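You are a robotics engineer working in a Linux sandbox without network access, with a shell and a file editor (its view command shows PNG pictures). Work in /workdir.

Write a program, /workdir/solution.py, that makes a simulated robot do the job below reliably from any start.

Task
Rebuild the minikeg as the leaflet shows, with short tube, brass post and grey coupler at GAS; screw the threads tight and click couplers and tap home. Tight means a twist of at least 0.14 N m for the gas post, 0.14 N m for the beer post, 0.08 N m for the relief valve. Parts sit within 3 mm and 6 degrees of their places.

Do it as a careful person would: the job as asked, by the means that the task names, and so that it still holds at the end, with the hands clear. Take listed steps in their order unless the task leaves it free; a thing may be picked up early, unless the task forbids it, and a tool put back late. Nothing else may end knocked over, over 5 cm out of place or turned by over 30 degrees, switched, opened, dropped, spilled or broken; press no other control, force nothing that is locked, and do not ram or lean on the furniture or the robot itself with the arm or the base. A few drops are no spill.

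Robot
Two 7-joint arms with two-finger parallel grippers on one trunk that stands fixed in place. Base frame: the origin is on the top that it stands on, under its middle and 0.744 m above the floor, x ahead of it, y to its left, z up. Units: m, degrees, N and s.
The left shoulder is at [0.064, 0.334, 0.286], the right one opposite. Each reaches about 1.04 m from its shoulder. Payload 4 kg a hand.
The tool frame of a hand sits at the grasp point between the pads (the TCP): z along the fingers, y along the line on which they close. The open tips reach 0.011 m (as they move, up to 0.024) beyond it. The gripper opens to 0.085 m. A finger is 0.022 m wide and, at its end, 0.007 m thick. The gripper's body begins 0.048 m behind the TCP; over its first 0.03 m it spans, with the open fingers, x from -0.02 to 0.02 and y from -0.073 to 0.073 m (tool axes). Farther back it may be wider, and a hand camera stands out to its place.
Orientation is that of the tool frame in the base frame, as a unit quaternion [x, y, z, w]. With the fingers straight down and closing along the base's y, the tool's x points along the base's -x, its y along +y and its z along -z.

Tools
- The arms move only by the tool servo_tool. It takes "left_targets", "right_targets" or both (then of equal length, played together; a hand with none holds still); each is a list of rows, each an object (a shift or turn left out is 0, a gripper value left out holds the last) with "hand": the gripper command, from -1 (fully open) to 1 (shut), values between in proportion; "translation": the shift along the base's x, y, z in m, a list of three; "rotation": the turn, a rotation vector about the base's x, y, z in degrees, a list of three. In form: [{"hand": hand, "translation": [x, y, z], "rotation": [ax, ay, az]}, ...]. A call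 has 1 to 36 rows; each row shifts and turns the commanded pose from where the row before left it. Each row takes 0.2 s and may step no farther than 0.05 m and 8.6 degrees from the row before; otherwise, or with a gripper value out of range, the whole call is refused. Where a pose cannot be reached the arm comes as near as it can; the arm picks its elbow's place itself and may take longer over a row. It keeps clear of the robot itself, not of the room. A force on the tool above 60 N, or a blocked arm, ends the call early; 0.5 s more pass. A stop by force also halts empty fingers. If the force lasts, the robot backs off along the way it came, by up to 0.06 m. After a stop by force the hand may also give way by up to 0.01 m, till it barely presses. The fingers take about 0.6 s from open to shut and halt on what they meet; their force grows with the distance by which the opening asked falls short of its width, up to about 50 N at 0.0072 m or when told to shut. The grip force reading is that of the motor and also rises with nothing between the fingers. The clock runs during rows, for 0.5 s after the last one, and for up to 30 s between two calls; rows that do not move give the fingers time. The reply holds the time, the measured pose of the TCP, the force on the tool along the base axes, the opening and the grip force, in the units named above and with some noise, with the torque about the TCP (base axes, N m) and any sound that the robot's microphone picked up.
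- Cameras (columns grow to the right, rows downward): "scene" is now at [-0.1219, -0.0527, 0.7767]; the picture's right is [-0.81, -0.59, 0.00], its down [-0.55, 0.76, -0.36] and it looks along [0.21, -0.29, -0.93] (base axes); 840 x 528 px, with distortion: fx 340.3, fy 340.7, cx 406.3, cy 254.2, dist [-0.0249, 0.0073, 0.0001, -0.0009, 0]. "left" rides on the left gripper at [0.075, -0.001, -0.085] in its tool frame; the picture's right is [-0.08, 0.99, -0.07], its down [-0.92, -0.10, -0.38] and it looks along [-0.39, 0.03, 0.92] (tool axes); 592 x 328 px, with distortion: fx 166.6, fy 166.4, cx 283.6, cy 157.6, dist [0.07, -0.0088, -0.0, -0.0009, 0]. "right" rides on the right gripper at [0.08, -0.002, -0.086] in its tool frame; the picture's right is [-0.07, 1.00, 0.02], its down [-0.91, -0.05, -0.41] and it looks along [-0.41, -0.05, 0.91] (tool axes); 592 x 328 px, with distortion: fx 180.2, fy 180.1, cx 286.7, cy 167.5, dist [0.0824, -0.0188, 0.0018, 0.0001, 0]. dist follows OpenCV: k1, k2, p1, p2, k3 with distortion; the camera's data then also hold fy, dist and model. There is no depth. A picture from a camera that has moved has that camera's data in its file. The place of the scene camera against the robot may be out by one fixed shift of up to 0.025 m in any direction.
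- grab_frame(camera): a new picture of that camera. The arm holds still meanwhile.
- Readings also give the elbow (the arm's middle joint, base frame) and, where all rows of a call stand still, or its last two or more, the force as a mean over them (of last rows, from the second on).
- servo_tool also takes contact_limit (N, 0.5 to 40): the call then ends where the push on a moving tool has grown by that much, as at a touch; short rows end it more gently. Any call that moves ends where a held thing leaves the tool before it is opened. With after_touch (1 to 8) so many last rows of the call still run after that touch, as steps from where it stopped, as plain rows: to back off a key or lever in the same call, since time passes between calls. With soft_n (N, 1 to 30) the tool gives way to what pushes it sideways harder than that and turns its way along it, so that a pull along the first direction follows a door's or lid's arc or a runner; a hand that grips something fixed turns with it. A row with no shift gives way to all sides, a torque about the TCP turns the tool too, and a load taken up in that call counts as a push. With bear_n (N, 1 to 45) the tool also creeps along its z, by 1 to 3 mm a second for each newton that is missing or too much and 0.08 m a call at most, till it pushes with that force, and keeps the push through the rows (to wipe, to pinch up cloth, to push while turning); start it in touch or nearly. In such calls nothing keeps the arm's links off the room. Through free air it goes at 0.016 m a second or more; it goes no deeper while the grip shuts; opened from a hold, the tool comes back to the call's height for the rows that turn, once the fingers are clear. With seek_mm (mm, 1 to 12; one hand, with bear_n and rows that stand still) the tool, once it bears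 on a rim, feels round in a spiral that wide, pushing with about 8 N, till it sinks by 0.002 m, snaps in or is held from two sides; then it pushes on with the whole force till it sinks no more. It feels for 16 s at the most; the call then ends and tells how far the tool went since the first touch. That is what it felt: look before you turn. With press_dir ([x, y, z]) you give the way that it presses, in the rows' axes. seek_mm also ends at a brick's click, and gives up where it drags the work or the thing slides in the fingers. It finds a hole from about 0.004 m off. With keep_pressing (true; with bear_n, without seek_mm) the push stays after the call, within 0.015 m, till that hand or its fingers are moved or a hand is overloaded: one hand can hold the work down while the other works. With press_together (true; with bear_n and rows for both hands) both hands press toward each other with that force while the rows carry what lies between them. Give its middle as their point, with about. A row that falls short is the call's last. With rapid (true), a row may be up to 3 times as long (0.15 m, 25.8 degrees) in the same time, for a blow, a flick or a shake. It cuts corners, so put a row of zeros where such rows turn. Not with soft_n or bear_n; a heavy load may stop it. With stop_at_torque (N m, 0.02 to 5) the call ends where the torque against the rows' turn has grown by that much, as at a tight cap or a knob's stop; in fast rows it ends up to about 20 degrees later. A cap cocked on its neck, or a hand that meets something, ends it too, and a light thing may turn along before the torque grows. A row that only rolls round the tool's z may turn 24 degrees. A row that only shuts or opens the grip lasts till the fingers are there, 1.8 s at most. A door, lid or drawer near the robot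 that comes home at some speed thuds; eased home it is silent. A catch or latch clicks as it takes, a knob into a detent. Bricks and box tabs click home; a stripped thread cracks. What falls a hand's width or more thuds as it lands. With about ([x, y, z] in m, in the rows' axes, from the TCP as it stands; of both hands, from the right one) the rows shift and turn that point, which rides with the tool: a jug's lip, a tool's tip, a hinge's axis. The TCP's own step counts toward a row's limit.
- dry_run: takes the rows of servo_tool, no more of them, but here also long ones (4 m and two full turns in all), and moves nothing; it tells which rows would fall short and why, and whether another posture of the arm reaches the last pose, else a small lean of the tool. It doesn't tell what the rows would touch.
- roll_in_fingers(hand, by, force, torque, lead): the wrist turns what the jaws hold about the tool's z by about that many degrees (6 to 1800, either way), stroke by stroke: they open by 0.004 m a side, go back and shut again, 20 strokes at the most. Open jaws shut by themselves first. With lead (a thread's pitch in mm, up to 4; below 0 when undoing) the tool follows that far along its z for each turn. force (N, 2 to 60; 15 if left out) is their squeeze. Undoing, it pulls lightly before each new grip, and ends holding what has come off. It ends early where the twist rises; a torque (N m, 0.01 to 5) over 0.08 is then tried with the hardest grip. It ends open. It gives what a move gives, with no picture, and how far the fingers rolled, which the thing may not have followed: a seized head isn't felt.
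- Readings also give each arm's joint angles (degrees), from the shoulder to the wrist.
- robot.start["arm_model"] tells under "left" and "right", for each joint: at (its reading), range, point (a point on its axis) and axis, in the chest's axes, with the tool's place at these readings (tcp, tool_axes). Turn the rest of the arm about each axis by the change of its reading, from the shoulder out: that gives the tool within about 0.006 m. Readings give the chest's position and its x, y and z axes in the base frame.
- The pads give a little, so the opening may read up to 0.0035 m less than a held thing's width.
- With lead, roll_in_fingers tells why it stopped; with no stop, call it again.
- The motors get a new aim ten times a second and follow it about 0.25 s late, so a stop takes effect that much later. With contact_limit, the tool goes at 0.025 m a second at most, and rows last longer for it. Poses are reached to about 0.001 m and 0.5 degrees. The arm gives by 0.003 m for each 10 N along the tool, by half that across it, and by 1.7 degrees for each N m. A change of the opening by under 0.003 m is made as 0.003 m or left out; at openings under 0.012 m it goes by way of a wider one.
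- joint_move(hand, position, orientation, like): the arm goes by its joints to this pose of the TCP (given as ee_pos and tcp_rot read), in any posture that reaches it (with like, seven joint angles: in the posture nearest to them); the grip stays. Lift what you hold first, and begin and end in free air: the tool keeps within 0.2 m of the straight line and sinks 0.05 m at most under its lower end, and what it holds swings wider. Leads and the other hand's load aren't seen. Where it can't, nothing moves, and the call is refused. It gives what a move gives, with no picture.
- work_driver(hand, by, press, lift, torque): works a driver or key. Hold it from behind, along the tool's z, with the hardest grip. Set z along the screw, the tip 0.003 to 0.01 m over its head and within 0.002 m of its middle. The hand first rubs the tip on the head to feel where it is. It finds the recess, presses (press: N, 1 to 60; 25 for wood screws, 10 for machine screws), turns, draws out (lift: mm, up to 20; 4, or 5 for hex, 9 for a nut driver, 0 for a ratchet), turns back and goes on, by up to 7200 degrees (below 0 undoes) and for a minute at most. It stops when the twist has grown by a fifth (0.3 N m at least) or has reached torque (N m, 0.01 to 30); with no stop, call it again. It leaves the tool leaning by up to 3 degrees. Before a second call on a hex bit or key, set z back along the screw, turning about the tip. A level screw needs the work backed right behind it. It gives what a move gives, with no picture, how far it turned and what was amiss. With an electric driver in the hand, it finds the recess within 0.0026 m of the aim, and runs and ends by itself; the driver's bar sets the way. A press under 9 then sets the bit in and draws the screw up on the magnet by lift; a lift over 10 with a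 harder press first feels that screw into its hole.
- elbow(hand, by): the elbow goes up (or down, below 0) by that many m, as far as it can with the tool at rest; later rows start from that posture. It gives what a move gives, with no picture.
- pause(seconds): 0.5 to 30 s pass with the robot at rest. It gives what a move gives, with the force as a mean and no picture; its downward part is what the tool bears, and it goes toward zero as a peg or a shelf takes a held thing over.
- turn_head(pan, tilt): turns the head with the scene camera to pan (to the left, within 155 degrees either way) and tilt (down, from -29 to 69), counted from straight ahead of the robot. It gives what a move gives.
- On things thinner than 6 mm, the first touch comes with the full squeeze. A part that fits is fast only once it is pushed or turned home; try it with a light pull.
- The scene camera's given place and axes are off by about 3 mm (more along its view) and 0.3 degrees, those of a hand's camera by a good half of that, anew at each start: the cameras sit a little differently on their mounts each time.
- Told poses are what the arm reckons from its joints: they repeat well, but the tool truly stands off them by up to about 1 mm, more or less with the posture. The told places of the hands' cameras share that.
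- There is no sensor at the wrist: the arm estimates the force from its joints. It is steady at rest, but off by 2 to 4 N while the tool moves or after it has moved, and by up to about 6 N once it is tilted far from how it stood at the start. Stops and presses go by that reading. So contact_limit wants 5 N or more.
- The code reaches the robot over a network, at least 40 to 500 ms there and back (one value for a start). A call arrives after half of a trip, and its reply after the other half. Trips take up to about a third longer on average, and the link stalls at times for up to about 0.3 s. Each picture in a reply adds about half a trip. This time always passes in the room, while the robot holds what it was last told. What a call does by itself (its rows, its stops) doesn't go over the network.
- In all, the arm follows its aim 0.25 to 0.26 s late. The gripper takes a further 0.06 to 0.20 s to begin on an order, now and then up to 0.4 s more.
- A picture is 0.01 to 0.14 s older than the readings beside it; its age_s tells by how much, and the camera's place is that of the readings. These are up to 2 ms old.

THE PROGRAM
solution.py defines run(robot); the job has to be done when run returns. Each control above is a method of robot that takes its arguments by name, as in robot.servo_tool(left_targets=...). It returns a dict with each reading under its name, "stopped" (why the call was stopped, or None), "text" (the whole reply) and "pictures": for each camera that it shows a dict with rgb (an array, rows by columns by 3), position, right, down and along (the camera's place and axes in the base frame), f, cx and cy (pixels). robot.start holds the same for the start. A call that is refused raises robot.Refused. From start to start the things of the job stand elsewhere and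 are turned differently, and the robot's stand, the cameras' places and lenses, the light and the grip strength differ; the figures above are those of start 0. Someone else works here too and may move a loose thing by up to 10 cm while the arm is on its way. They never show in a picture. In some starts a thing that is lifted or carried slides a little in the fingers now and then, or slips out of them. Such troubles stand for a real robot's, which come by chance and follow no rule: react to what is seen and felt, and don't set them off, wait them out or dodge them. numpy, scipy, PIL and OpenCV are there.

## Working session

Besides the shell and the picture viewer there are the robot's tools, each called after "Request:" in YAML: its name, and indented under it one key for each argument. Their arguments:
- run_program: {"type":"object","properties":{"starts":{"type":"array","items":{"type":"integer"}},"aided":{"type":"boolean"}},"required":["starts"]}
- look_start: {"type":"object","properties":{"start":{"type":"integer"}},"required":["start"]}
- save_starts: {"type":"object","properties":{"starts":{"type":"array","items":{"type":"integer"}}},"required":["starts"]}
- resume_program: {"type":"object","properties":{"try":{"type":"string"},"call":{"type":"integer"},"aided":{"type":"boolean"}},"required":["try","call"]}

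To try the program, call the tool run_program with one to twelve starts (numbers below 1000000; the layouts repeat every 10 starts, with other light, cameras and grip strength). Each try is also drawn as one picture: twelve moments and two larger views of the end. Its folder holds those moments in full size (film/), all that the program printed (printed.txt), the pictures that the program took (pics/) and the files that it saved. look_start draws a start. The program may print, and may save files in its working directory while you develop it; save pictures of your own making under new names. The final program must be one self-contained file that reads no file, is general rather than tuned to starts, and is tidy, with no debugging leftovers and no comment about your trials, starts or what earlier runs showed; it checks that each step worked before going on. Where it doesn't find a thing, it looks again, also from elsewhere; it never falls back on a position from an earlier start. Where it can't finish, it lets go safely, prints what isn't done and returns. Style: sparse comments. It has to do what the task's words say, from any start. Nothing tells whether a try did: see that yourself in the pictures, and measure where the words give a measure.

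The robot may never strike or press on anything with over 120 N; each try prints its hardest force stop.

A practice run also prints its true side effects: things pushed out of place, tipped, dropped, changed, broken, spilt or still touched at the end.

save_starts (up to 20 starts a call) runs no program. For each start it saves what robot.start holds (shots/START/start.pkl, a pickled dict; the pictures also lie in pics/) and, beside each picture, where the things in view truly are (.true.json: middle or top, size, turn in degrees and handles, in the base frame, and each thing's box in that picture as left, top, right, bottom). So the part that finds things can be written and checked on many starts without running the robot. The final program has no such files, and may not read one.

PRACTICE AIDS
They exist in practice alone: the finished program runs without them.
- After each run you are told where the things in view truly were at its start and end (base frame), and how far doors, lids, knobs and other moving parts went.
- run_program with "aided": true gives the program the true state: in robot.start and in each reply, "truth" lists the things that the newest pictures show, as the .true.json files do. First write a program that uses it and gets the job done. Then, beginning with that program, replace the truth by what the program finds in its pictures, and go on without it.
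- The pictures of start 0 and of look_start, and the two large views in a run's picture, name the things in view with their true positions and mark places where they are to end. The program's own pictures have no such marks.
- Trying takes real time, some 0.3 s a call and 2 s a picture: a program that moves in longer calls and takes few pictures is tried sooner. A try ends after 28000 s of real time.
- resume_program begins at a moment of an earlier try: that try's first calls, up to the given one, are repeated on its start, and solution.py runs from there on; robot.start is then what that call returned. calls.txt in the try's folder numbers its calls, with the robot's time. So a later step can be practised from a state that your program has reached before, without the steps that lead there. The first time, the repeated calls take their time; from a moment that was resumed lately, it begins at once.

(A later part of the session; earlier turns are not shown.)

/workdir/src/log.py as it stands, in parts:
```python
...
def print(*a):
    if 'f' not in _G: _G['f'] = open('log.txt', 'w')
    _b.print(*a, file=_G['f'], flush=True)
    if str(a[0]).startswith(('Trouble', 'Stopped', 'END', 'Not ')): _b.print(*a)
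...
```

```bash
cd /workdir && cat src/10_geometry.py src/30_vision.py; cat dev.py calls.py ed.py mk.sh
```

```text
"""Rebuilds the minikeg: relief valve, dip tubes, poppets, posts, couplers and tap."""
from collections import Counter
from contextlib import suppress
from copy import copy
from dataclasses import dataclass, replace
from functools import cached_property

import cv2
import numpy as np
from scipy.sparse.csgraph import dijkstra
from scipy.spatial.transform import Rotation

MM = 0.001
UP = np.array([0.0, 0.0, 1.0])


class Trouble(Exception):
    """A step did not work out, but may be tried again."""


class Impasse(Exception):
    """The job cannot go on."""


# ---------------------------------------------------------------- geometry

def unit(v):
    v = np.asarray(v, float)
    return v / np.linalg.norm(v, axis=-1, keepdims=True)


def pose(at=(0, 0, 0), turn=(0, 0, 0)):
    """4x4 transform from a position and a rotation vector in radians."""
    T = np.eye(4)
    T[:3, :3] = cv2.Rodrigues(np.asarray(turn, float))[0]
    T[:3, 3] = at
    return T


def spin(axis, degrees):
    return pose(turn=np.radians(degrees) * np.eye(3)['xyz'.index(axis)])


def raised(T, height):
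    return pose(height * UP) @ T


def apply(T, points):
    return np.asarray(points, float) @ T[:3, :3].T + T[:3, 3]


def inverse(T):
    return np.linalg.inv(T)


def turn_between(A, B):
    """Rotation vector that takes the orientation of A to that of B."""
    return Rotation.from_matrix(B[:3, :3] @ A[:3, :3].T).as_rotvec()


def degrees_between(a, b):
    return np.degrees(np.arccos(np.clip(np.dot(unit(a), unit(b)), -1, 1)))


def angle_about(axis, a, b):
    """Radians from a to b round an axis that is square to both."""
    return np.arctan2((np.cross(a, b) * axis).sum(-1), (a * b).sum(-1))


def heading(v):
    return np.degrees(np.arctan2(v[1], v[0]))


def flat_distance(a, b):
    return np.linalg.norm(np.asarray(a)[..., :2] - np.asarray(b)[..., :2], axis=-1)


class Solid:
    """Convex body turned from a profile of (height, radius) pairs in mm."""

    def __init__(self, profile, paint='steel', sides=28, place=np.eye(4), stretch=(1, 1), weight=1.0):
        height, radius = np.array(profile, float).T * MM
        angle = (np.arange(sides) + 0.5) * 2 * np.pi / sides
        radius = radius / np.cos(np.pi / sides) ** (1 if sides < 8 else 0.5)
        ring = np.stack([np.outer(radius, np.cos(angle)) * stretch[0], np.outer(radius, np.sin(angle)) * stretch[1],
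                         np.repeat(height[:, None], sides, 1)], -1)
        ring = apply(place, ring)
        after = np.roll(ring, -1, 1)
        normals = unit(np.cross(after[:-1] - ring[:-1], ring[1:] - ring[:-1])).reshape(-1, 3)
        self.normals = np.vstack([normals, -place[:3, 2], place[:3, 2]])
        anchors = np.vstack([ring[:-1].reshape(-1, 3), ring[0, 0], ring[-1, 0]])
        self.offsets = (self.normals * anchors).sum(1)
        face = np.arange(len(normals)).reshape(-1, sides)
        below = np.vstack([np.full(sides, len(normals)), face])
        above = np.vstack([face, np.full(sides, len(normals) + 1)])
        self.starts = np.vstack([ring.reshape(-1, 3), ring[:-1].reshape(-1, 3)])
        self.ends = np.vstack([after.reshape(-1, 3), ring[1:].reshape(-1, 3)])
        self.left = np.concatenate([below.ravel(), np.roll(face, 1, 1).ravel()])
        self.right = np.concatenate([above.ravel(), face.ravel()])
        self.sharp = (self.normals[self.left] * self.normals[self.right]).sum(1) < 0.75
        self.corners = ring.reshape(-1, 3)
        self.middle = self.corners.mean(0)
        self.paint, self.weight = paint, weight

    def moved(self, T):
        other = copy(self)
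        other.starts, other.ends, other.corners, other.middle = (apply(T, p) for p in (self.starts, self.ends, self.corners, self.middle))
        other.normals = self.normals @ T[:3, :3].T
        other.offsets = self.offsets + other.normals @ T[:3, 3]
        return other

    def crossing(self, eye, points):
        """Where the lines from the eye (0) through the points (1) enter the solid; inf if they miss it."""
        rate = (points - eye) @ self.normals.T
        with np.errstate(divide='ignore', invalid='ignore'):
            t = (self.offsets - self.normals @ eye) / rate
        enter = np.where(rate < 0, t, -np.inf).max(1)
        leave = np.where(rate > 0, t, np.inf).min(1)
        return np.where((enter < leave) & (leave > 0), enter, np.inf)


def box(low, high, **more):
    low, high = np.array(low, float), np.array(high, float)
    centre = pose((low + high) / 2 * [MM, MM, 0])
    place = more.pop('place', np.eye(4)) @ centre
    return Solid([(low[2], 1), (high[2], 1)], sides=4, stretch=(high - low)[:2] / 2, place=place, **more)


def hole(height, radius, **more):
    return Solid([(height - 0.05, radius), (height + 0.05, radius)], 'hole', **more)


def outline(solids, eye, spacing):
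    """Visible edges of a body: points, directions, weights, and whether each borders on the background."""
    found = []
    for index, s in enumerate(solids):
        facing = s.normals @ eye > s.offsets
        rim = facing[s.left] != facing[s.right]
        shown = np.flatnonzero(rim | (facing[s.left] & s.sharp))
        span = s.ends[shown] - s.starts[shown]
        seen = np.linalg.norm(np.cross(span, unit(s.starts[shown] - eye)), axis=1)
        count = np.ceil(seen / spacing + 1e-9).astype(int)
        edge = np.repeat(np.arange(len(shown)), count)
        along = (np.arange(len(edge)) - (np.cumsum(count) - count)[edge] + 0.5) / count[edge]
        found.append(np.column_stack([s.starts[shown][edge] + along[:, None] * span[edge], unit(span)[edge],
                                      (seen / count)[edge] * s.weight, rim[shown][edge], np.full(len(edge), index)]))
    found = np.vstack(found)
    found = found[found[:, 6] > 0.02 * spacing]
    points, owner = found[:, :3], found[:, 8]
    nearest = np.full(len(points), np.inf)
    for index, s in enumerate(solids):
        others = owner != index
        nearest[others] = np.minimum(nearest[others], s.crossing(eye, points[others]))
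    keep = nearest > 1 - 1e-5
    outer = (found[:, 7] > 0) & np.isinf(nearest)
    return points[keep], found[keep, 3:6], found[keep, 6], outer[keep]


# ---------------------------------------------------------------- pictures

BINS = 12


def sample(image, uv):
    count = uv.size // 2
    flat = np.zeros(((count // 1024 + 1) * 1024, 2), np.float32)
    flat[:count] = uv.reshape(-1, 2)
    values = cv2.remap(image, flat.reshape(-1, 1024, 2), None, cv2.INTER_LINEAR)
    return values.reshape(len(flat), -1)[:count].reshape(uv.shape[:-1] + image.shape[2:])


def blur(image, sigma):
    return cv2.GaussianBlur(image, (0, 0), sigma)


class View:
    """A picture with its camera, its colour edges and the solids known to hide parts of it."""

    def __init__(self, picture, tool=None):
        u, _, vt = np.linalg.svd(np.column_stack([picture['right'], picture['down'], picture['along']]))
        self.T = pose(picture['position'])
        self.T[:3, :3] = u @ vt
        self.tool = tool
        self.focal = np.array([picture['f'], picture.get('fy', picture['f'])], float)
        self.centre = np.array([picture['cx'], picture['cy']], float)
        self.dist = np.array(picture.get('dist', np.zeros(5)), float)
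        self.rgb = np.asarray(picture['rgb'], np.float32)[..., :3]
        self.size = np.array(self.rgb.shape[1::-1])
        self.usable = np.zeros(self.rgb.shape[:2], np.float32)
        self.usable[3:-3, 3:-3] = 1
        self.widest = np.linalg.norm(self.undistort(np.array([[0, 0], [1, 0], [0, 1], [1, 1]]) * self.size), axis=1).max()
        self.tensor = self.edge_tensor()

    @property
    def eye(self):
        return self.T[:3, 3]

    def edge_tensor(self):
        """Per pixel, the xx, xy and yy energy of sharp colour edges in units of the picture's grain."""
        mix = np.array([[1, 1, 1], [1, -1, 0], [1, 1, -2]], np.float32) / np.sqrt([[3], [2], [6]], dtype=np.float32)
        image = self.rgb @ mix.T
        level = np.sqrt(blur(image[..., 0], 5) + 25)[..., None]

        def slopes(sigma):
            smooth = blur(image, sigma)
            return [cv2.Sobel(smooth, cv2.CV_32F, *d, ksize=1) / level for d in ((1, 0), (0, 1))]
        (gx, gy), (wx, wy) = slopes(0.9), slopes(3.0)
        grain = np.median(np.hypot(gx - wx, gy - wy).reshape(-1, 3), axis=0)
        grain = np.hypot(grain, np.array([0.11, 0.04, 0.04], np.float32))
        gx, gy, wx, wy = gx / grain, gy / grain, wx / grain, wy / grain
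        tensor = np.stack([(gx * gx).sum(2), (gx * gy).sum(2), (gy * gy).sum(2)], -1)
        broad = np.sqrt((wx * wx + wy * wy).sum(2) / (tensor[..., 0] + tensor[..., 2] + 1e-6))
        return tensor * (np.clip(1.1 - broad, 0, 0.7) ** 2 / 0.49)[..., None]

    def undistort(self, uv):
        K = np.array([[self.focal[0], 0, self.centre[0]], [0, self.focal[1], self.centre[1]], [0, 0, 1]])
        uv = np.asarray(uv, float).reshape(-1, 1, 2)
        return cv2.undistortPointsIter(uv, K, self.dist, None, None, (3, 40, 1e-6)).reshape(-1, 2)

    def rays(self, uv):
        flat = self.undistort(uv)
        return unit(np.column_stack([flat, np.ones(len(flat))]) @ self.T[:3, :3].T)

    def at_height(self, uv, z):
        rays = self.rays(uv)
        return self.eye + rays * (z - self.eye[2]) / np.minimum(rays[:, 2:], -1e-3)

    def project(self, points):
        local = (np.asarray(points, float) - self.eye) @ self.T[:3, :3]
        depth = np.maximum(local[..., 2], np.hypot(local[..., 0], local[..., 1]) / (1.15 * self.widest) + 1e-9)
        x, y = local[..., 0] / depth, local[..., 1] / depth
        k1, k2, p1, p2, k3 = self.dist
        r2 = x * x + y * y
        gain = 1 + r2 * (k1 + r2 * (k2 + r2 * k3))
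        bent = np.stack([x * gain + 2 * p1 * x * y + p2 * (r2 + 2 * x * x),
                         y * gain + 2 * p2 * x * y + p1 * (r2 + 2 * y * y)], -1)
        return np.where((depth > local[..., 2])[..., None], -1e3, bent * self.focal + self.centre)

    def mask(self, obstacles, level):
        """Marks as unusable the pixels in which one of the obstacles hides that level."""
        columns, rows = -(-self.size // 4)
        far = self.at_height(np.stack(np.meshgrid(np.arange(columns), np.arange(rows)), -1) * 4 + 1.5, level)
        hidden = np.any([o.hides(self.eye, far) for o in obstacles] + [np.zeros(len(far))], axis=0).reshape(rows, columns).astype(np.float32)
        self.usable[cv2.resize(hidden, None, fx=4, fy=4)[:self.size[1], :self.size[0]] > 0.2] = 0

    def shows(self, points, within=np.inf):
        """Whether each point is in plain sight, and no farther off than that."""
        return (sample(self.usable, self.project(points)) > 0.9) & (np.linalg.norm(points - self.eye, axis=-1) < within)

    def scale(self, point):
        """Pixels a metre at this point."""
        return self.focal[0] / max((point - self.eye) @ self.T[:3, 2], 0.02)

    def edges_of(self, solids, T, step=2.0):
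        """A body's outline in this picture: points on the body, pixels, normals, weights, outer or not."""
        scale = self.scale(apply(T, solids[0].middle))
        points, directions, weights, outer = outline(solids, apply(inverse(T), self.eye), step / scale)
        uv = self.project(apply(T, points))
        along = self.project(apply(T, points + 1e-5 * directions)) - uv
        normals = unit(along[:, ::-1] * [1, -1] + 1e-12)
        return points, uv, normals, weights * scale * np.where(outer, 1, 0.6), outer

    def strength(self, uv, normals):
        """Strength of the edges at these pixels that run across the normals."""
        xx, xy, yy = np.moveaxis(sample(self.tensor, uv), -1, 0)
        nx, ny = normals[..., 0], normals[..., 1]
        return np.sqrt(np.maximum((xx - yy) * (nx * nx - ny * ny) + 4 * xy * nx * ny, 0))

    @cached_property
    def evidence(self):
        """For each of BINS directions of the normal, how much each pixel speaks for an edge (below zero: against)."""
        grid = np.stack(np.meshgrid(*map(np.arange, self.size)), -1).astype(np.float32)
        xx, xy, yy = np.moveaxis(self.tensor, -1, 0)
        maps = []
        for angle in np.arange(BINS) * np.pi / BINS:
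            energy = np.maximum((xx - yy) * np.cos(2 * angle) + 2 * xy * np.sin(2 * angle), 0).astype(np.float32)
            normal = np.float32([np.cos(angle), np.sin(angle)])
            beside = np.maximum(*(cv2.remap(energy, grid + s * normal, None, cv2.INTER_LINEAR) for s in (-1, 1)))
            ridge = (energy >= beside) * energy / (energy + 12)
            maps.append(np.minimum(3.2 * blur(ridge, 1.2), 1) - 1.2 * blur(ridge, 5) - 0.2)
        return np.array(maps)

    def votes(self, uv, normals):
        """The evidence for edges at these pixels."""
        u, v = (np.clip(uv[..., i] + 0.5, 0, self.size[i] - 1).astype(int) for i in (0, 1))
        direction = np.round(np.arctan2(normals[..., 1], normals[..., 0]) * BINS / np.pi).astype(int) % BINS
        pixel = v * self.size[0] + u
        return self.evidence.take(direction * self.usable.size + pixel) * self.usable.take(pixel)

    def nearest_edges(self, uv, normals, reach):
        """Offset along each normal to the likeliest edge, and how sure that edge is (0 to 1)."""
        offsets = np.arange(-np.ceil(reach) - 0.5, np.ceil(reach) + 0.6, 0.5)
        profile = self.strength(uv[:, None] + offsets[:, None] * normals[:, None], normals[:, None])
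        before, peak, after = profile[:, :-2], profile[:, 1:-1], profile[:, 2:]
        where = offsets[1:-1] + 0.25 * (after - before) / np.maximum(2 * peak - before - after, 1e-6)
        sure = np.where((peak > before) & (peak >= after), peak ** 2 / (peak ** 2 + 12), 0)
        best = (sure * np.exp(-(np.clip(where, -99, 99) / reach) ** 2)).argmax(1)[:, None]
        sure = np.take_along_axis(sure, best, 1)[:, 0]
        return np.where(sure > 0, np.take_along_axis(where, best, 1)[:, 0], 0), sure


def refine(sights, spread, reaches=(4, 3, 2, 1.5, 1.2)):
    """Fits x to the edges, held near zero by its spread. A sight is a view, a body's solids and its pose as a function of x."""
    spread = np.asarray(spread, float)
    x = np.zeros(len(spread))
    for reach in reaches:
        rows, misses, trust = [], [], []
        for view, solids, place in sights:
            points, uv, normals, weights, _ = view.edges_of(solids, place(x))
            offset, sure = view.nearest_edges(uv, normals, reach)
            moved = view.project([apply(place(x + dx), points) for dx in np.diag(spread * 1e-3)]) - uv
            rows.append(1e3 * (moved * normals).sum(-1).T)
            misses.append(offset)
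            trust.append(sure * weights * (sample(view.usable, uv) > 0.9))
        J, miss, trust = np.vstack(rows), np.concatenate(misses), np.concatenate(trust)
        step = np.zeros(len(x))
        for width in (reach, reach / 2, reach / 3):
            w = 0.5 * trust / (1 + ((miss - J @ step) / width) ** 2)
            step = np.linalg.solve(J.T * w @ J + np.eye(len(x)), J.T * w @ miss - x / spread)
        x = x + step * spread
    return x


def support(views, solids, T):
    """Share of a body's visible outline that lies on edges, and the visible length in pixels."""
    gained = total = 0.0
    for view in views:
        _, uv, normals, weights, _ = view.edges_of(solids, T)
        offset, sure = view.nearest_edges(uv, normals, 1.5)
        weights = weights * (sample(view.usable, uv) > 0.9)
        gained += weights @ (sure * np.exp(-(offset / 1.2) ** 2))
        total += weights.sum()
    return gained / (total + 1e-9), total


def best_shift(views, solids, T, shifts):
    """The best of some small shifts of a body, with its vote."""
    total = np.zeros(len(shifts))
    for view in views:
        points, uv, normals, weights, _ = view.edges_of(solids, T, 3.0)
        points = apply(T, np.vstack([solids[0].middle, points]))
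        rates = (view.project(points + MM * np.eye(3)[:, None]) - view.project(points)) / MM
        moved = view.project(points[0] + shifts) - view.project(points[0])
        total += view.votes(uv + moved[:, None] + np.tensordot(shifts, rates[:, 1:] - rates[:, :1], 1), normals) @ weights
    return total.max(), pose(shifts[total.argmax()]) @ T


def disc(radius, step):
    """Level shifts that fill a circle."""
    line = np.arange(-(radius // step), radius // step + 1) * step
    shifts = np.stack(np.meshgrid(line, line, [0.0]), -1).reshape(-1, 3)
    return shifts[np.linalg.norm(shifts, axis=1) <= radius]


def colour(views, solids, T, paint):
    """Median colour of what the views show of a body's solids of that paint."""
    seen = [np.zeros((0, 3))]
    for view in views:
        eye = apply(inverse(T), view.eye)
        for solid in solids:
            if solid.paint == paint:
                points = solid.middle + (solid.corners - solid.middle) * np.array([0.3, 0.55, 0.8])[:, None, None]
                points = points.reshape(-1, 3)
                first = np.argmin([s.crossing(eye, points) for s in solids], axis=0) == solids.index(solid)
                uv = view.project(apply(T, points[first]))
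                seen.append(sample(view.rgb, uv)[sample(view.usable, uv) > 0.9])
    seen = np.vstack(seen)
    return np.median(seen, axis=0) if len(seen) else np.full(3, 128.0)
import glob, pickle, sys, os
for _f in sorted(glob.glob('/workdir/src/[1-8][0-9]_*.py')):
    exec(compile(open(_f).read(), _f, 'exec'))
def tool_of(r, h):
    T = pose(r[h + '_ee_pos']); T[:3, :3] = Rotation.from_quat(r[h + '_tcp_rot']).as_matrix(); return T
def load0(f, h):
    d = pickle.load(open(f, 'rb')); v = View(d, tool_of(d['read'], h) if h != 'scene' else None); v.d = d; return v
def overlay(v, items, at, half=45, sc=4, gamma=0.8, label='', flip=False, edges=False):
    u = v.project(np.array(at)); s = -sc if flip else sc
    M = np.array([[s, 0, sc * half - s * u[0]], [0, s, sc * half - s * u[1]]], float)
    src = v.rgb[:, :, ::-1]
    if edges:
        e = v.tensor[..., 0] + v.tensor[..., 2]; src = np.repeat((255 * e / (e + 12))[..., None], 3, 2)
    im = cv2.warpAffine(np.ascontiguousarray(src), M, (int(2 * half * sc),) * 2, flags=cv2.INTER_CUBIC)
    im = (255 * np.clip(im / 255., 0, 1) ** gamma).astype(np.uint8)
    for solids, T in items:
        _, uv, n, w, outer = v.edges_of(solids, T)
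        ok = sample(v.usable, uv) > 0.9
        for p, o, k in zip(uv @ M[:, :2].T + M[:, 2], outer, ok):
            x, y = np.round(p).astype(int)
            if 0 <= x < im.shape[1] - 1 and 0 <= y < im.shape[0] - 1: im[y:y + 1, x:x + 1] = ((0, 255, 0) if o else (255, 255, 0)) if k else (0, 0, 255)
    cv2.putText(im, label, (3, 14), 0, 0.45, (0, 255, 255), 1)
    return im
def grid(ims, n):
    ims = list(ims)
    while len(ims) % n: ims.append(ims[0] * 0)
    return np.vstack([np.hstack(ims[i:i + n]) for i in range(0, len(ims), n)])
import json
from PIL import Image
def sets(tag): return sorted(glob.glob(f'/workdir/data/{tag}_start*'), key=lambda s: int(s.split('start')[-1]))
CAMFIX = pickle.load(open('/workdir/camfix.pkl', 'rb'))
def picture_files(run):
    return [f for f in sorted(glob.glob(run + '/pics/*.png'), key=lambda f: int(os.path.basename(f).split('_')[0])) if not os.path.basename(f).startswith('000_')]
def read_picture(f):
    d = json.load(open(f[:-4] + '.json')); d['rgb'] = np.array(Image.open(f).convert('RGB')); return d
def load_set(run, want=lambda p: True, fixed=True):
    rec = pickle.load(open(run + '/rec.pkl', 'rb')); out = []
    files = picture_files(run); assert len(files) == len(rec['pics']), (len(files), len(rec['pics']))
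    for f, p in zip(files, rec['pics']):
        if not want(p): continue
        h = p['camera']; d = read_picture(f)
        v = View(d, tool_of(p['read'], h) if h != 'scene' else None); v.cam, v.tag, v.read, v.truth, v.file, v.d = h, p['tag'], p['read'], p['truth'], f, d
        v.opening = p['read'].get(h + '_gripper_width'); out.append(v)
        if h != 'scene' and fixed:
            v.T = v.tool @ CAMFIX[run[-2:], h] @ inverse(v.tool) @ v.T
            v.mask(finger_boxes(v.tool, v.opening), 0)
    return out, list(rec['truth'].values())
KIND = {'short dip tube': 'short tube', 'long dip tube': 'long tube', 'keg tap': 'tap'}
np.set_printoptions(precision=2, suppress=True, linewidth=170)
def closeups(run):
    V, truth = load_set(run, lambda p: '[' in p['tag'])
    z = [t for t in truth if t['name'] == 'party minikeg'][0]['foot_top_z'][0]
    for t in truth:
        W = [v for v in V if v.tag == t['name'] + str(t['centre'])]
        if W: yield KIND.get(t['name'], t['name']), t, W, z

class FakeRobot:
    Refused = RuntimeError
def fake(run):
    rec = pickle.load(open(run + '/rec.pkl', 'rb')); r = FakeRobot(); r.start = rec['start']; link = Link(r)
    return link, [Arm(link, 'left'), Arm(link, 'right')]
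def layout_truth(run):
    n = int(run.split('start')[-1]) % 10
    return list(pickle.load(open(glob.glob(f'/workdir/runs/00[67]_start2{n}')[0] + '/rec.pkl', 'rb'))['truth'].values())
class Sim(FakeRobot):
    """kinematic stand-in with dummy pictures"""
    def joint_move(self, hand, position, orientation, like):
        self.t += np.abs(np.array(like) - self.link.readings[hand + '_joint angles']).max() / 17 + 1
        return {'stopped': None, hand + '_ee_pos': position, hand + '_tcp_rot': orientation, hand + '_joint angles': like}
    def grab_frame(self, camera):
        p = dict(self.start['pictures'][camera]); self.t += 0.5; self.n += 1
        if camera != 'scene':
            M = tool_of(self.link.readings, camera) @ inverse(tool_of(self.start, camera))
            p['position'] = apply(M, p['position'])
            for k in ('right', 'down', 'along'): p[k] = M[:3, :3] @ p[k]
        return {'pictures': {camera: p}, 'stopped': None}
def sim(run):
    rec = pickle.load(open(run + '/rec.pkl', 'rb')); r = Sim(); r.start = rec['start']; link = r.link = Link(r); r.t = r.n = 0
    arms = [Arm(link, 'left'), Arm(link, 'right')]; scene = Scene(); planner = Planner(arms, scene); eyes = Eyes(link, arms, planner)
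    if 'scene' in rec: scene.table_z, scene.table, scene.leaflet, scene.keg = rec['scene']
    return r, eyes, rec

def load_new(run, want=lambda p: True):
    """views of an e5 data set, masked as the program would; and the scene"""
    r, eyes, rec = sim(run); files = picture_files(run); assert len(files) == len(rec['pics']); out = []
    for a in eyes.arms: a.camera_fix = rec['fix'][a.name]
    for f, p in zip(files, rec['pics']):
        if p['camera'] == 'scene' or not want(p): continue
        eyes.link.readings.update(p['read']); eyes.picture = lambda c: read_picture(f)
        v = eyes.from_hand(eyes.arms[p['camera'] == 'right'], eyes.scene.table_z); v.tag, v.truth, v.file = p['tag'], p['truth'], f; out.append(v)
    return out, eyes.scene
def load_closeups(run):
    V, scene = load_new(run, lambda p: '[' in p['tag']); scene.blocks = [Obstacle(*b) for b in pickle.load(open(run + '/blocks.pkl', 'rb'))]
    for t in layout_truth(run):
        W = [v for v in V if v.tag == t['name'] + str(t['centre'])]
        if W and 'block' not in t['name']: yield KIND.get(t['name'], t['name']), t, W, scene
def staged(run):
    r, eyes, rec = sim(run); scene = eyes.scene; scene.blocks = [Obstacle(*b) for b in pickle.load(open(run + '/blocks.pkl', 'rb'))]
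    F = pickle.load(open('/workdir/fits0.pkl', 'rb')) + pickle.load(open('/workdir/fits1.pkl', 'rb'))
    for f in F:
        if f[0] == run:
            if f[1] == f[2]: scene.loose.append(Part(f[1], f[3], f[4]))
            else:
                t = [t for t in layout_truth(run) if t['name'] == f[1]][0]; scene.loose.append(Part(f[1], pose([*t['centre'][:2], scene.table_z]) @ resting(f[1], 90, 0)))
    for a in eyes.arms: eyes.park(a)
    return r, eyes

class Replay:
    """pictures of a run logged by src/log.py"""
    def __init__(self, run):
        self.run = run; self.r, self.eyes, self.rec = sim(run); self.scene = self.eyes.scene; self.files = picture_files(run); self.pics = self.rec['pics'][:len(self.files)]
    def state(self, i):
        p, sc, e = self.pics[i], self.scene, self.eyes
        e.link.readings.update(p['read']); sc.table_z, sc.table, sc.leaflet, sc.keg = p['scene']; sc.blocks = [Obstacle(*b) for b in p['blocks']]
        sc.loose = [Part(*q) for q in p['loose']]; sc.fitted = [Part(*q) for q in p['fitted']]
        for a in e.arms: a.camera_fix = p['fix'][a.name]; a.load = p['load'][a.name] and Grip(**p['load'][a.name])
        return p
    def view(self, i, level=None, fix_from=None):
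        p = self.state(i); e = self.eyes; e.picture = lambda c: read_picture(self.files[i])
        if fix_from is not None:
            for a in e.arms: a.camera_fix = self.pics[fix_from]['fix'][a.name]
        if p['camera'] == 'scene':
            self.r.turn_head = lambda **k: {}; v = e.from_head(0)
        else: v = e.from_hand(e.arms[p['camera'] == 'right'], self.scene.table_z if level is None else level)
        v.p = p; return v
    def find(self, tag): return [i for i, p in enumerate(self.pics) if p['tag'].endswith(tag)]
import pickle, sys, numpy as np
np.set_printoptions(precision=1, suppress=True, linewidth=220)
rec = pickle.load(open(f'data/{sys.argv[1]}/rec.pkl', 'rb'))
for n, c, a, tag, r in rec['calls']:
    if any(int(s.split('-')[0]) <= n <= int(s.split('-')[-1]) for s in sys.argv[2:]):
        h = a.get('hand') or a.get('camera') or ('left' if 'left_targets' in a else 'right'); rows = a.get(h + '_targets', [])
        if h + '_ee_pos' not in r: print(n, c); continue
        sh = sum((np.array(w.get('translation', [0, 0, 0.])) for w in rows), np.zeros(3)) * 1000
        print(n, c[:5], h[0], len(rows), sh, {k: v for k, v in a.items() if k in ('contact_limit', 'bear_n', 'by')} or '', 'hand' if rows and 'hand' in rows[0] else '', 't', r['clock'], np.array(r[h + '_ee_pos']) * 1000, 'F', np.array(r[h + '_ft_force']), 'Tq', np.array(r[h + '_ft_torque']) * 100, 'w %.1f' % (r[h + '_gripper_width'] * 1000), r.get('heard') or '', (r['stopped'] or '')[:50])
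def edit(f, *pairs):
    s = open('/workdir/src/' + f).read()
    for a, b in zip(pairs[::2], pairs[1::2]):
        assert s.count(a) == 1, (f, a, s.count(a))
        s = s.replace(a, b)
    open('/workdir/src/' + f, 'w').write(s)
def between(f, a, b, new):
    s = open('/workdir/src/' + f).read()
    i = s.index(a); j = s.index(b, i + 1) if b else len(s)
    open('/workdir/src/' + f, 'w').write(s[:i] + new + s[j:])
#!/bin/bash
cd /workdir; cat src/[1-9][0-9]_*.py "$@" > solution.py; python3 -m py_compile solution.py && wc -l solution.py
```

```bash
cd /workdir && grep -n "install\|fit t\|thud\|snap\|pop\b\|peck\|rests\|home\|pressed" data/019_start40/log.txt | cut -c1-170 | head -90
```

```text
26:install t=391 n=166 pic=45 relief valve lid
52:  fit t=548 n=262 pic=59 
56:   peck [0. 0. 0.] 150.49182581138598
57:   rests 150.49182581138598
61:   home 145.39138973232332
63:install t=743 n=335 pic=61 short tube GAS
69:  fit t=759 n=346 pic=63 
73:   peck [0. 0. 0.] 147.7755971710296
74:   rests 114.9801826314195
75:   home 114.9801826314195
77:install t=776 n=360 pic=65 long tube BEER
83:  fit t=808 n=380 pic=67 
87:   peck [0. 0. 0.] 148.07610851573446
88:   rests 31.47610851573443
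89:   home 31.47610851573443
91:install t=835 n=399 pic=69 poppet GAS
97:  fit t=864 n=415 pic=71 
101:   peck [0. 0. 0.] 150.79840740662087
102:   rests 148.79840740662087
103:   home 148.79840740662087
105:install t=888 n=435 pic=73 poppet BEER
111:  fit t=909 n=451 pic=75 
115:   peck [0. 0. 0.] 150.3978781045789
116:   rests 148.99787810457886
117:   home 148.99787810457886
119:install t=934 n=472 pic=77 gas post GAS
135:  fit t=1005 n=520 pic=85 
139:      [538 servo_tool] heard: thud
140:   peck [0. 0. 0.] 148.89798503708658
141:   rests 148.89798503708658
145:   home 143.3985855896594
147:install t=1204 n=604 pic=87 beer post BEER
173:  fit t=1323 n=682 pic=101 
177:   peck [0. 0. 0.] 148.69749844388977
178:   rests 148.69743853063
182:   home 144.5977380346843
184:install t=1522 n=763 pic=103 gas coupler GAS
200:  fit t=1595 n=806 pic=111 
204:   peck [0. 0. 0.] 186.2954947060197
205:   rests 174.59549470601965
206:      [827 servo_tool] heard: snap
207:   pressed 0.2034 [-9.   4.2 43.9]
208:   home 169.29564574697153
210:install t=1624 n=830 pic=113 beer coupler BEER
236:  fit t=1736 n=905 pic=127 
240:   peck [0. 0. 0.] 186.09563683693457
241:   rests 173.59563683693457
242:      [927 servo_tool] heard: snap
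243:   pressed 0.2037 [-8.  -7.9 44. ]
244:   home 169.59533490620333
246:install t=1767 n=930 pic=129 tap BEER
252:  fit t=1789 n=943 pic=131 
256:   peck [0. 0. 0.] 210.08452483271185
257:   rests 201.08408213885514
258:      [964 servo_tool] heard: snap
259:   pressed 0.2351 [-7.  -6.9 45.8]
260:   home 194.48372798058418
261:      [965 servo_tool] heard: pop
```

```bash
cd /workdir && python3 calls.py 019_start40 451-472 528-545 820-830 957-966; sed -n 105,146p data/019_start40/log.txt | cut -c1-200
```

```text
451 grab_frame
452 joint r 0 [0. 0. 0.]   t 911.6 [ 351.6 -543.2  193.1] F [-0.9 -0.7 -0.3] Tq [ -8. -15. -14.] w 6.3  
453 joint r 0 [0. 0. 0.]   t 914.0 [ 336.9 -351.7  249.8] F [-0.5 -1.2 -0.9] Tq [ 12.  -8. -16.] w 6.3  
454 joint r 0 [0. 0. 0.]   t 916.3 [ 226.9 -243.5  279.6] F [ 0.1 -0.1 -1. ] Tq [-4.  4. -6.] w 6.3  
455 joint r 0 [0. 0. 0.]   t 917.8 [ 226.9 -243.   229.8] F [ 0.9 -0.9 -0.1] Tq [ 6. 13. -1.] w 6.3  
456 grab_frame
457 servo r 1 [  0.7   0.5 -25.1]   t 919.3 [ 226.7 -243.3  204.1] F [ 0.  -1.2 -1. ] Tq [13. -1. -6.] w 6.3  
458 servo r 1 [0.9 0.8 0.6]   t 920.3 [ 228.2 -241.8  205.5] F [ 0.2 -1.1 -1.2] Tq [  9.   1. -10.] w 6.3  
459 servo r 1 [-0.6 -0.7 -0.8]   t 921.3 [ 227.8 -243.1  204.3] F [ 0.2 -1.2 -0.5] Tq [11.  6. -8.] w 6.3  
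460 servo r 1 [-0.2  0.6  0.4]   t 922.4 [ 227.6 -242.4  205. ] F [ 0.  -1.3  0. ] Tq [ 17.   1. -11.] w 6.3  
461 servo r 1 [ 0.  -0.1 -2.8]   t 923.4 [ 227.4 -242.   202.3] F [ 0.6 -1.2 -0.6] Tq [18. 16. -7.] w 6.3  
462 servo r 1 [ 0.2 -0.5 -0.1]   t 924.3 [ 227.6 -243.2  202.3] F [ 1.  -0.9 -0.7] Tq [  8.  23. -11.] w 6.3  
463 servo r 1 [ 0.   0.7 -0.1]   t 925.3 [ 227.6 -242.4  201.9] F [ 1.1 -0.7 -1.1] Tq [ 4. 20. -9.] w 6.3  
464 servo r 1 [ 0.  -0.1  0.3]   t 926.3 [ 227.9 -242.3  202. ] F [ 1.  -0.9 -0.8] Tq [ 7. 21. -8.] w 6.3  
465 servo r 1 [ 0.  0. -2.]   t 927.2 [ 227.7 -242.7  199.4] F [ 0.7 -0.8 -0.9] Tq [ 5. 19. -3.] w 6.3  
466 servo r 1 [ 0.  0. -2.]   t 928.2 [ 227.7 -242.5  197.6] F [ 0.2 -0.3 -0.7] Tq [-6.  8. -1.] w 6.3  
467 servo r 1 [ 0.  0. -2.]   t 929.2 [ 228.1 -242.3  196.1] F [ 0.4 -0.6 -0.3] Tq [-7.  9.  3.] w 6.3  
468 servo r 1 [ 0.  0. -2.]   t 930.1 [ 227.9 -242.4  194.1] F [ 1.2 -0.4 -1.4] Tq [ 8. 16.  1.] w 6.3  
469 servo r 1 [ 0.   0.  -1.7]   t 931.1 [ 227.9 -242.4  192.7] F [ 0.9 -0.5 -0.9] Tq [ 5. 15.  2.] w 6.3  
470 servo r 1 [0. 0. 0.]  hand t 932.4 [ 228.1 -242.2  192.4] F [ 0.9 -0.7 -1. ] Tq [ 5. 13.  0.] w 20.1  
471 servo r 3 [ 0.  0. 55.]   t 933.7 [ 227.  -242.6  247.7] F [ 0.6 -1.7 -0.1] Tq [ 24.   9. -12.] w 20.1  
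472 grab_frame
528 servo r 1 [-0.8  0.4 -0.1]   t 1018.5 [ 234.2 -358.7  221.1] F [ 0.7 -1.4 -0.5] Tq [20.  7. -5.] w 26.1  
529 servo r 1 [-0.6  0.3  0.2]   t 1019.5 [ 232.8 -357.9  221.8] F [ 0.9 -1.1 -0.5] Tq [ 19.  20. -22.] w 26.1  
530 servo r 7 [  0.8  -0.5 -39.1] {'contact_limit': 10}  t 1021.8 [ 233.  -358.3  181.7] F [ 0.9 -0.8 -1. ] Tq [ 7. 25. -4.] w 26.1  
531 servo r 1 [ 0.6 -0.1  0.5]   t 1022.8 [ 234.3 -358.3  183.1] F [ 0.9 -1.  -1.5] Tq [  6.  22. -12.] w 26.1  
532 servo r 1 [-0.7 -0.1 -0.9]   t 1023.7 [ 233.4 -358.4  182. ] F [ 0.7 -0.8 -1.6] Tq [  2.  13. -10.] w 26.1  
533 servo r 1 [0.2 0.  0.2]   t 1024.7 [ 233.4 -358.3  181.9] F [ 0.3 -0.5 -1.2] Tq [ -5.   9. -10.] w 26.1  
534 servo r 1 [ 0.2 -0.1  0.3]   t 1025.7 [ 234.5 -359.3  182.4] F [ 0.4 -1.3 -1.1] Tq [ 10.  19. -11.] w 26.1  
535 servo r 1 [ 0.   0.  -1.9]   t 1026.6 [ 234.3 -359.4  180.1] F [ 0.7 -1.3 -1.1] Tq [24. 25. -9.] w 26.1  
536 servo r 1 [ 0.   0.  -1.9]   t 1027.6 [ 234.3 -359.2  178.9] F [ 0.7 -1.6 -1.1] Tq [29. 25. -6.] w 26.1  
537 servo r 1 [ 0.   0.  -1.9]   t 1028.7 [ 233.7 -359.   176.6] F [ 0.3  0.3 -1. ] Tq [18. 16. -8.] w 26.1  
538 servo r 1 [ 0.   0.  -1.9]   t 1029.7 [ 233.8 -358.7  175.2] F [ 0.7 -0.5 -0.5] Tq [12. 18.  0.] w 26.1 thud 
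539 servo r 1 [ 0.   0.  -1.6]   t 1030.7 [ 233.8 -358.7  175.1] F [-0.5 -0.5  5.3] Tq [14. 19.  0.] w 26.1  
540 servo r 1 [0.  0.  1.2]   t 1031.7 [ 233.8 -358.7  175.2] F [ 0.1 -0.6  2.7] Tq [14. 19.  0.] w 26.1  
541 roll_ r 0 [0. 0. 0.] {'by': 120}  t 1039.7 [ 233.8 -358.8  173.5] F [ 0.  -1.1 -0.5] Tq [ 10.   1. -10.] w 39.3  
542 servo r 6 [0. 0. 0.]   t 1042.2 [ 233.9 -359.6  173.4] F [ 0.6 -0.2 -0.7] Tq [-6. 13. -6.] w 39.3  
543 servo r 1 [-0.1  0.9  0.1]   t 1043.2 [ 233.9 -357.9  174.1] F [ 0.3 -0.3 -0.5] Tq [-4.  1. -9.] w 39.3  
544 servo r 1 [-0.1 -0.8 -0.6]   t 1044.2 [ 233.9 -358.9  174. ] F [-0.5  0.  -0.2] Tq [ -8.  -9. -13.] w 39.3  
545 roll_ r 0 [0. 0. 0.] {'by': 120}  t 1052.5 [ 234.  -359.2  173.4] F [ 0.6 -1.7  0.3] Tq [ 16.  14. -18.] w 39.3  
820 servo r 1 [ 0.  0. -2.]   t 1611.4 [ 233.4 -359.   222.8] F [ 0.4 -1.2 -0.2] Tq [13. 18. -9.] w 28.8  
821 servo r 1 [ 0.  0. -2.]   t 1612.3 [ 233.6 -359.   220.4] F [ 0.5 -1.  -0.7] Tq [ 12.  11. -10.] w 28.8  
822 servo r 1 [ 0.1 -0.1 -5.3] {'contact_limit': 10}  t 1613.3 [ 233.8 -359.1  215.4] F [-0.2 -0.5 -0.3] Tq [ 2. -1. -6.] w 28.8  
823 servo r 1 [ 0.   0.  -1.9]   t 1614.3 [ 233.8 -359.3  212.9] F [-0.5 -0.2  0. ] Tq [-6. -8. -2.] w 28.8  
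824 servo r 1 [ 0.   0.  -1.9]   t 1615.3 [ 233.8 -359.1  211.8] F [-0.8 -0.1 -0.1] Tq [-14. -15.  -2.] w 28.8  
825 servo r 1 [ 0.   0.  -1.9]   t 1616.2 [ 233.5 -358.9  209.3] F [-0.7 -0.6 -0.6] Tq [  1. -16.  -3.] w 28.8  
826 servo r 1 [ 0.   0.  -1.9]   t 1617.2 [ 233.9 -359.1  208.7] F [-1.2 -0.7  1.4] Tq [  1. -11.  -4.] w 28.8  
827 servo r 10 [0. 0. 0.] {'bear_n': 45}  t 1620.0 [ 235.  -358.8  203.4] F [-9.   4.2 43.9] Tq [12. 35. -3.] w 28.8 snap 
828 servo r 1 [0. 0. 0.]  hand t 1622.0 [ 234.2 -358.7  203.4] F [ 0.4 -1.1 -0.6] Tq [14. 13. -1.] w 42.9  
829 servo r 3 [ 0.  0. 55.]   t 1623.5 [ 233.  -359.5  242.3] F [ 1.1 -1.2 -0.6] Tq [ 15.  28. -22.] w 42.9  
830 grab_frame
957 servo r 1 [ 0.  0. -2.]   t 1807.2 [ 227.7 -242.1  252.2] F [ 0.1 -1.5  0.3] Tq [  4.  13. -18.] w 20.1  
958 servo r 1 [ 0.  0. -2.]   t 1808.2 [ 227.6 -242.4  250.7] F [ 0.1 -1.5 -0.2] Tq [  4.  14. -15.] w 20.1  
959 servo r 1 [ 0.   0.  -1.9]   t 1809.2 [ 227.5 -242.4  248.7] F [ 0.3 -1.3 -0.6] Tq [  8.  12. -19.] w 20.1  
960 servo r 1 [ 0.   0.  -1.9]   t 1810.2 [ 227.3 -242.4  246.3] F [ 0.5 -1.4 -0.8] Tq [ 11.  16. -16.] w 20.1  
961 servo r 1 [ 0.   0.  -1.9]   t 1811.1 [ 227.6 -242.3  244.6] F [ 0.3 -1.1 -0.5] Tq [ 10.  18. -16.] w 20.1  
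962 servo r 1 [ 0.   0.  -1.9]   t 1812.1 [ 227.4 -242.6  242.5] F [ 0.2 -1.  -0.5] Tq [  1.  23. -17.] w 20.1  
963 servo r 1 [ 0.   0.  -1.9]   t 1813.0 [ 227.6 -242.5  241.7] F [-0.1 -0.9  2.2] Tq [ -3.  19. -14.] w 20.1  
964 servo r 10 [0. 0. 0.] {'bear_n': 45}  t 1815.8 [ 228.2 -242.2  235.1] F [-7.  -6.9 45.8] Tq [ -6.  40. -14.] w 20.1 snap 
965 servo r 1 [0. 0. 0.]  hand t 1818.0 [ 228.3 -242.5  236.4] F [ 0.4 -0.5 -0.1] Tq [ -6.   7. -15.] w 33.6 pop 
966 servo r 3 [ 0.  0. 55.]   t 1819.3 [ 227.4 -242.4  274.2] F [ 0.1 -0.5  0.2] Tq [  2.   6. -17.] w 33.6  
install t=888 n=435 pic=73 poppet BEER
  pick t=888 n=435 pic=73 poppet right slant 0 open 20 q [-68.  38.   0. 109.   0.  33.  33.]
    confirm t=894 n=438 pic=73 
      confirm -> moved [ 0.1 -0.  -0. ] true-mine [-1.   0.2  0.2] tilt 0/0
      load truth poppet pic 75 open 6.3 true-mine [-0.6  0.5  0.6] tilt 1/0
      sight_load -> [0.3 0.  0.1] [0.  0.3 0. ] 0.76 15
  fit t=909 n=451 pic=75 
      load truth poppet pic 76 open 6.3 true-mine [-1.   0.6  0.9] tilt 1/0
      sight_load -> [-0.5  0.  -0.1] [ 0.  -0.6 -0. ] 0.53 16
      sight_keg -> [ 1.2  1.  -0. ] [0.  0.  0.3] 0.63 469
   peck [0. 0. 0.] 150.3978781045789
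   rests 148.99787810457886
   home 148.99787810457886
    fit -> true-mine [0.3 0.5 0.5] tilt 0/0
install t=934 n=472 pic=77 gas post GAS
  pick t=934 n=472 pic=77 gas post right slant 60 open 44 q [ 75.  46.   0. 109.  37.  47.  30.]
    confirm t=940 n=475 pic=77 
      confirm -> moved [-1.2  0.4 -0. ] true-mine [ 1.1 -1.4 -0.3] tilt 90/90
      load truth gas post pic 79 open 30.0 true-mine [-1.8 -0.1  0.8] tilt 90/90
      sight_load -> [ 0.1  0.  -0.2] [ 0.1  0.3 -0.1] 0.70 195
  set_down t=955 n=488 pic=79 
      load truth gas post pic 80 open 30.0 true-mine [-2.3 -0.1  1.5] tilt 1/0
      sight_load -> [0.3 0.  0.3] [-0.5  0.3  0.3] 0.65 199
    examine t=976 n=502 pic=81 [342.3 240.8  -3.7] 0.000 promise 2.00
      examine -> gas post [341.7 241.2  20.1] tilt 0 share 0.70 ev 216 true-mine [ 0.3 -0.2 -0.1] tilt 0/0
  pick t=987 n=508 pic=83 gas post right slant 0 open 40 q [ 64.  60.   0.  60.   0.  60. 116.]
    confirm t=994 n=511 pic=83 
      confirm -> moved [ 0.   0.3 -0. ] true-mine [ 0.3 -0.4 -0.1] tilt 0/0
      load truth gas post pic 85 open 26.1 true-mine [-1.3 -0.5 -0.1] tilt 0/0
      sight_load -> [ 0.1  0.  -0.1] [-0.  -0.2  0.3] 0.68 134
  fit t=1005 n=520 pic=85 
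      load truth gas post pic 86 open 26.1 true-mine [ 0.3 -0.8  0.2] tilt 0/0
      sight_load -> [0.2 0.  0.2] [ 0.  -0.5 -1.1] 0.56 136
      sight_keg -> [ 0.9  1.  -0. ] [0.  0.  0.2] 0.61 494
      [538 servo_tool] heard: thud
   peck [0. 0. 0.] 148.89798503708658
   rests 148.89798503708658
    screw t=1032 n=540 pic=86 
      [541 roll_in_fingers] fingers rolled: 120.0 | sum 120.0 q7 -60 open 39.3 at [ 233.8 -358.8  173.5] F [ 0.  -1.1 -0.5]
      [601 roll_in_fingers] fingers rolled: 87.0 | stopped: the twist at the wrist rose to the torque asked for | sum 1407.0 q7 -22 open 39.3 at [ 233.6 -359.2  169.7] F [ 0.6 -1.3  0.6]
   home 143.3985855896594
    fit -> true-mine [ 0.5  0.4 -1.3] tilt 0/0
```

```bash
cd /workdir && grep -n "thud\|pop\b" data/019_start4*/log.txt; grep -n "install t" data/019_start44/log.txt
```

```text
data/019_start40/log.txt:139:      [538 servo_tool] heard: thud
data/019_start40/log.txt:261:      [965 servo_tool] heard: pop
data/019_start42/log.txt:250:      [908 servo_tool] heard: pop
data/019_start44/log.txt:132:      [474 servo_tool] heard: thud
data/019_start44/log.txt:193:      [782 joint_move] heard: thud | stopped (right hand): the held thing left the tool; the commanded pose is now the measured one
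data/019_start45/log.txt:244:      [898 servo_tool] heard: pop
28:install t=396 n=166 pic=47 relief valve lid
55:install t=656 n=274 pic=57 short tube GAS
69:install t=708 n=310 pic=61 long tube BEER
83:install t=754 n=342 pic=65 poppet GAS
97:install t=792 n=373 pic=69 poppet BEER
111:install t=830 n=404 pic=73 gas post GAS
149:install t=1190 n=607 pic=83 beer post BEER
176:install t=1457 n=733 pic=93 gas coupler GAS
237:install t=1951 n=988 pic=150 beer coupler BEER
285:install t=2150 n=1122 pic=174 tap BEER
```

```bash
cd /workdir && python3 calls.py 019_start44 464-480; cat > t22.py <<'E'
import pickle, numpy as np
np.set_printoptions(precision=1, suppress=True, linewidth=220)
for n in (40,41,42,44,45,47):
    rec = pickle.load(open(f'data/019_start{n}/rec.pkl','rb')); print(n); last=None
    for p in rec['pics']:
        ts=[t for t in p['truth'] or [] if 'poppet' in t['name']]
        if len(ts)==2 and p['scene'][3] is not None:
            K=np.linalg.inv(rec['pics'][-1]['scene'][3]); s=[tuple(np.round((K[:3,:3]@t['centre']+K[:3,3])*100).astype(int).tolist()) for t in ts]
            if s!=last: print('  ',p['n'],p['tag'],s); last=s
print(ts)
E
python3 t22.py
```

```text
464 servo r 1 [ 0.   0.  -1.9]   t 922.5 [ 324.2 -241.2  179.4] F [ 0.9 -2.2 -0.4] Tq [49. 57.  0.] w 26.0  
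465 servo r 1 [ 0.   0.  -1.9]   t 923.5 [ 324.  -240.9  178.3] F [ 1.5 -1.5  0. ] Tq [38. 62.  0.] w 26.0  
466 servo r 1 [ 0.   0.  -1.9]   t 924.5 [ 324.  -240.9  178.3] F [ 0.3 -2.2  5.4] Tq [39. 67. -1.] w 26.0  
467 servo r 1 [0.  0.  2.3]   t 925.5 [ 324.  -240.9  178.3] F [ 1.6 -2.   0.4] Tq [40. 62.  0.] w 26.0  
468 servo r 1 [0. 0. 2.]   t 926.4 [ 323.9 -241.   179.9] F [ 1.8 -2.1 -0.6] Tq [42. 42. 13.] w 26.0  
469 servo r 1 [1.2 0.4 2. ]   t 927.4 [ 324.9 -240.6  182.3] F [ 0.2 -1.1 -1.2] Tq [39. 20. 10.] w 26.0  
470 servo r 1 [ 0.2 -0.  -0.4]   t 928.4 [ 325.1 -240.5  181.9] F [-1.  -0.7 -0.7] Tq [18. 53.  7.] w 26.0  
471 servo r 1 [ 0.  -0.1  0. ]   t 929.4 [ 325.1 -240.5  181.9] F [-1.  -0.7 -1. ] Tq [18. 54.  7.] w 26.0  
472 servo r 1 [ 0.  -0.1  0. ]   t 930.4 [ 324.9 -240.5  181.8] F [-1.1 -1.1 -0.8] Tq [26. 59. -1.] w 26.0  
473 servo r 1 [ 0.   0.  -1.9]   t 931.3 [ 325.1 -240.7  180.4] F [-1.8 -1.   0.4] Tq [30. 51. 13.] w 26.0  
474 servo r 1 [ 0.   0.  -1.9]   t 932.3 [ 325.1 -240.5  178.5] F [-2.3 -1.6  2.1] Tq [47. 47. -5.] w 26.0 thud 
475 servo r 1 [ 0.   0.  -1.9]   t 933.3 [ 325.1 -240.5  178.5] F [-2.  -1.7  5.9] Tq [40. 39. -7.] w 26.0  
476 servo r 1 [0. 0. 2.]   t 934.3 [ 325.2 -240.5  178.5] F [-2.4 -1.4  1.2] Tq [42. 47.  2.] w 26.0  
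477 servo r 1 [0. 0. 2.]   t 935.2 [ 325.1 -240.8  180. ] F [-1.6 -0.9 -0.3] Tq [41. 46.  2.] w 26.0  
478 servo r 1 [-0.5  1.1  1.9]   t 936.2 [ 325.4 -239.7  182.4] F [ 1.5 -2.  -1.1] Tq [57. 32. -4.] w 26.0  
479 servo r 1 [-0.8  0.  -0.5]   t 937.2 [ 324.2 -239.8  181.5] F [ 1.4 -2.7 -1.8] Tq [43. 11. 13.] w 26.0  
480 servo r 1 [0.4 0.1 0.4]   t 938.2 [ 324.5 -239.8  181.4] F [ 1.5 -2.1 -1.9] Tq [38.  7.  6.] w 26.0  
40
   17 calibrate [(-43, 3, 2), (23, 8, 5)]
   418 install/fit [(-43, 3, 2), (-6, 0, 21)]
   435 install/fit [(-43, 3, 2), (-6, 0, 17)]
   451 install/pick [(-43, 3, 9), (-6, 0, 17)]
   456 install/fit [(6, 0, 21), (-6, 0, 17)]
   472 install/fit [(6, 0, 17), (-6, 0, 17)]
   685 install/fit [(18, 0, 1), (-6, 0, 17)]
41
   16 calibrate [(34, -12, 2), (-31, 6, 5)]
   358 install/pick [(34, -12, 2), (-31, 6, 12)]
   360 install/fit [(34, -12, 2), (-6, 0, 21)]
   376 install/fit [(34, -12, 2), (-6, 0, 17)]
   389 install/pick [(34, -12, 9), (-6, 0, 17)]
   392 install/fit [(6, 0, 21), (-6, 0, 17)]
   408 install/fit [(6, 0, 17), (-6, 0, 17)]
42
   15 calibrate [(-40, 19, 2), (26, 6, 5)]
   386 install/fit [(-40, 19, 2), (-6, 0, 21)]
   402 install/fit [(-40, 19, 2), (-6, 0, 17)]
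   418 install/pick [(-40, 19, 9), (-6, 0, 17)]
   422 install/fit [(6, 0, 21), (-6, 0, 17)]
   439 install/fit [(6, 0, 17), (-6, 0, 17)]
44
   15 calibrate [(10, 39, 2), (-9, -25, 5)]
   355 install/pick [(10, 39, 2), (-9, -25, 12)]
   357 install/fit [(10, 39, 2), (-6, 0, 21)]
   373 install/fit [(10, 39, 2), (-6, 0, 17)]
   385 install/pick [(10, 39, 9), (-6, 0, 17)]
   388 install/fit [(6, 0, 21), (-6, 0, 17)]
   404 install/fit [(6, 0, 17), (-6, 0, 17)]
   607 install/fit [(18, 0, 1), (-6, 0, 17)]
45
   16 calibrate [(-42, 2, 2), (27, 4, 5)]
   407 install/pick [(-42, 2, 2), (27, 4, 12)]
   410 install/fit [(-42, 2, 2), (-6, 0, 21)]
   427 install/fit [(-42, 2, 2), (-6, 0, 17)]
   436 install/pick [(-42, 2, 9), (-6, 0, 17)]
   440 install/fit [(6, 0, 21), (-6, 0, 17)]
   456 install/fit [(6, 0, 17), (-6, 0, 17)]
47
   15 calibrate [(6, 28, 2), (-10, -27, 5)]
   412 install/pick [(6, 28, 2), (-10, -27, 12)]
   415 install/fit [(6, 28, 2), (-6, 0, 21)]
   431 install/fit [(6, 28, 2), (-6, 0, 17)]
   445 install/pick [(6, 28, 9), (-6, 0, 17)]
   447 install/fit [(6, 0, 21), (-6, 0, 17)]
   464 install/fit [(6, 0, 17), (-6, 0, 17)]
[{'name': 'poppet', 'centre': [0.218, -0.332, 0.166], 'size': [0.012, 0.012, 0.041], 'yaw': -60.0, 'tilt': 0, 'foot_top_z': [0.146, 0.187]}, {'name': 'poppet', 'centre': [0.311, -0.264, 0.166], 'size': [0.012, 0.012, 0.041], 'yaw': 10.0, 'tilt': 0, 'foot_top_z': [0.146, 0.187]}]
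```

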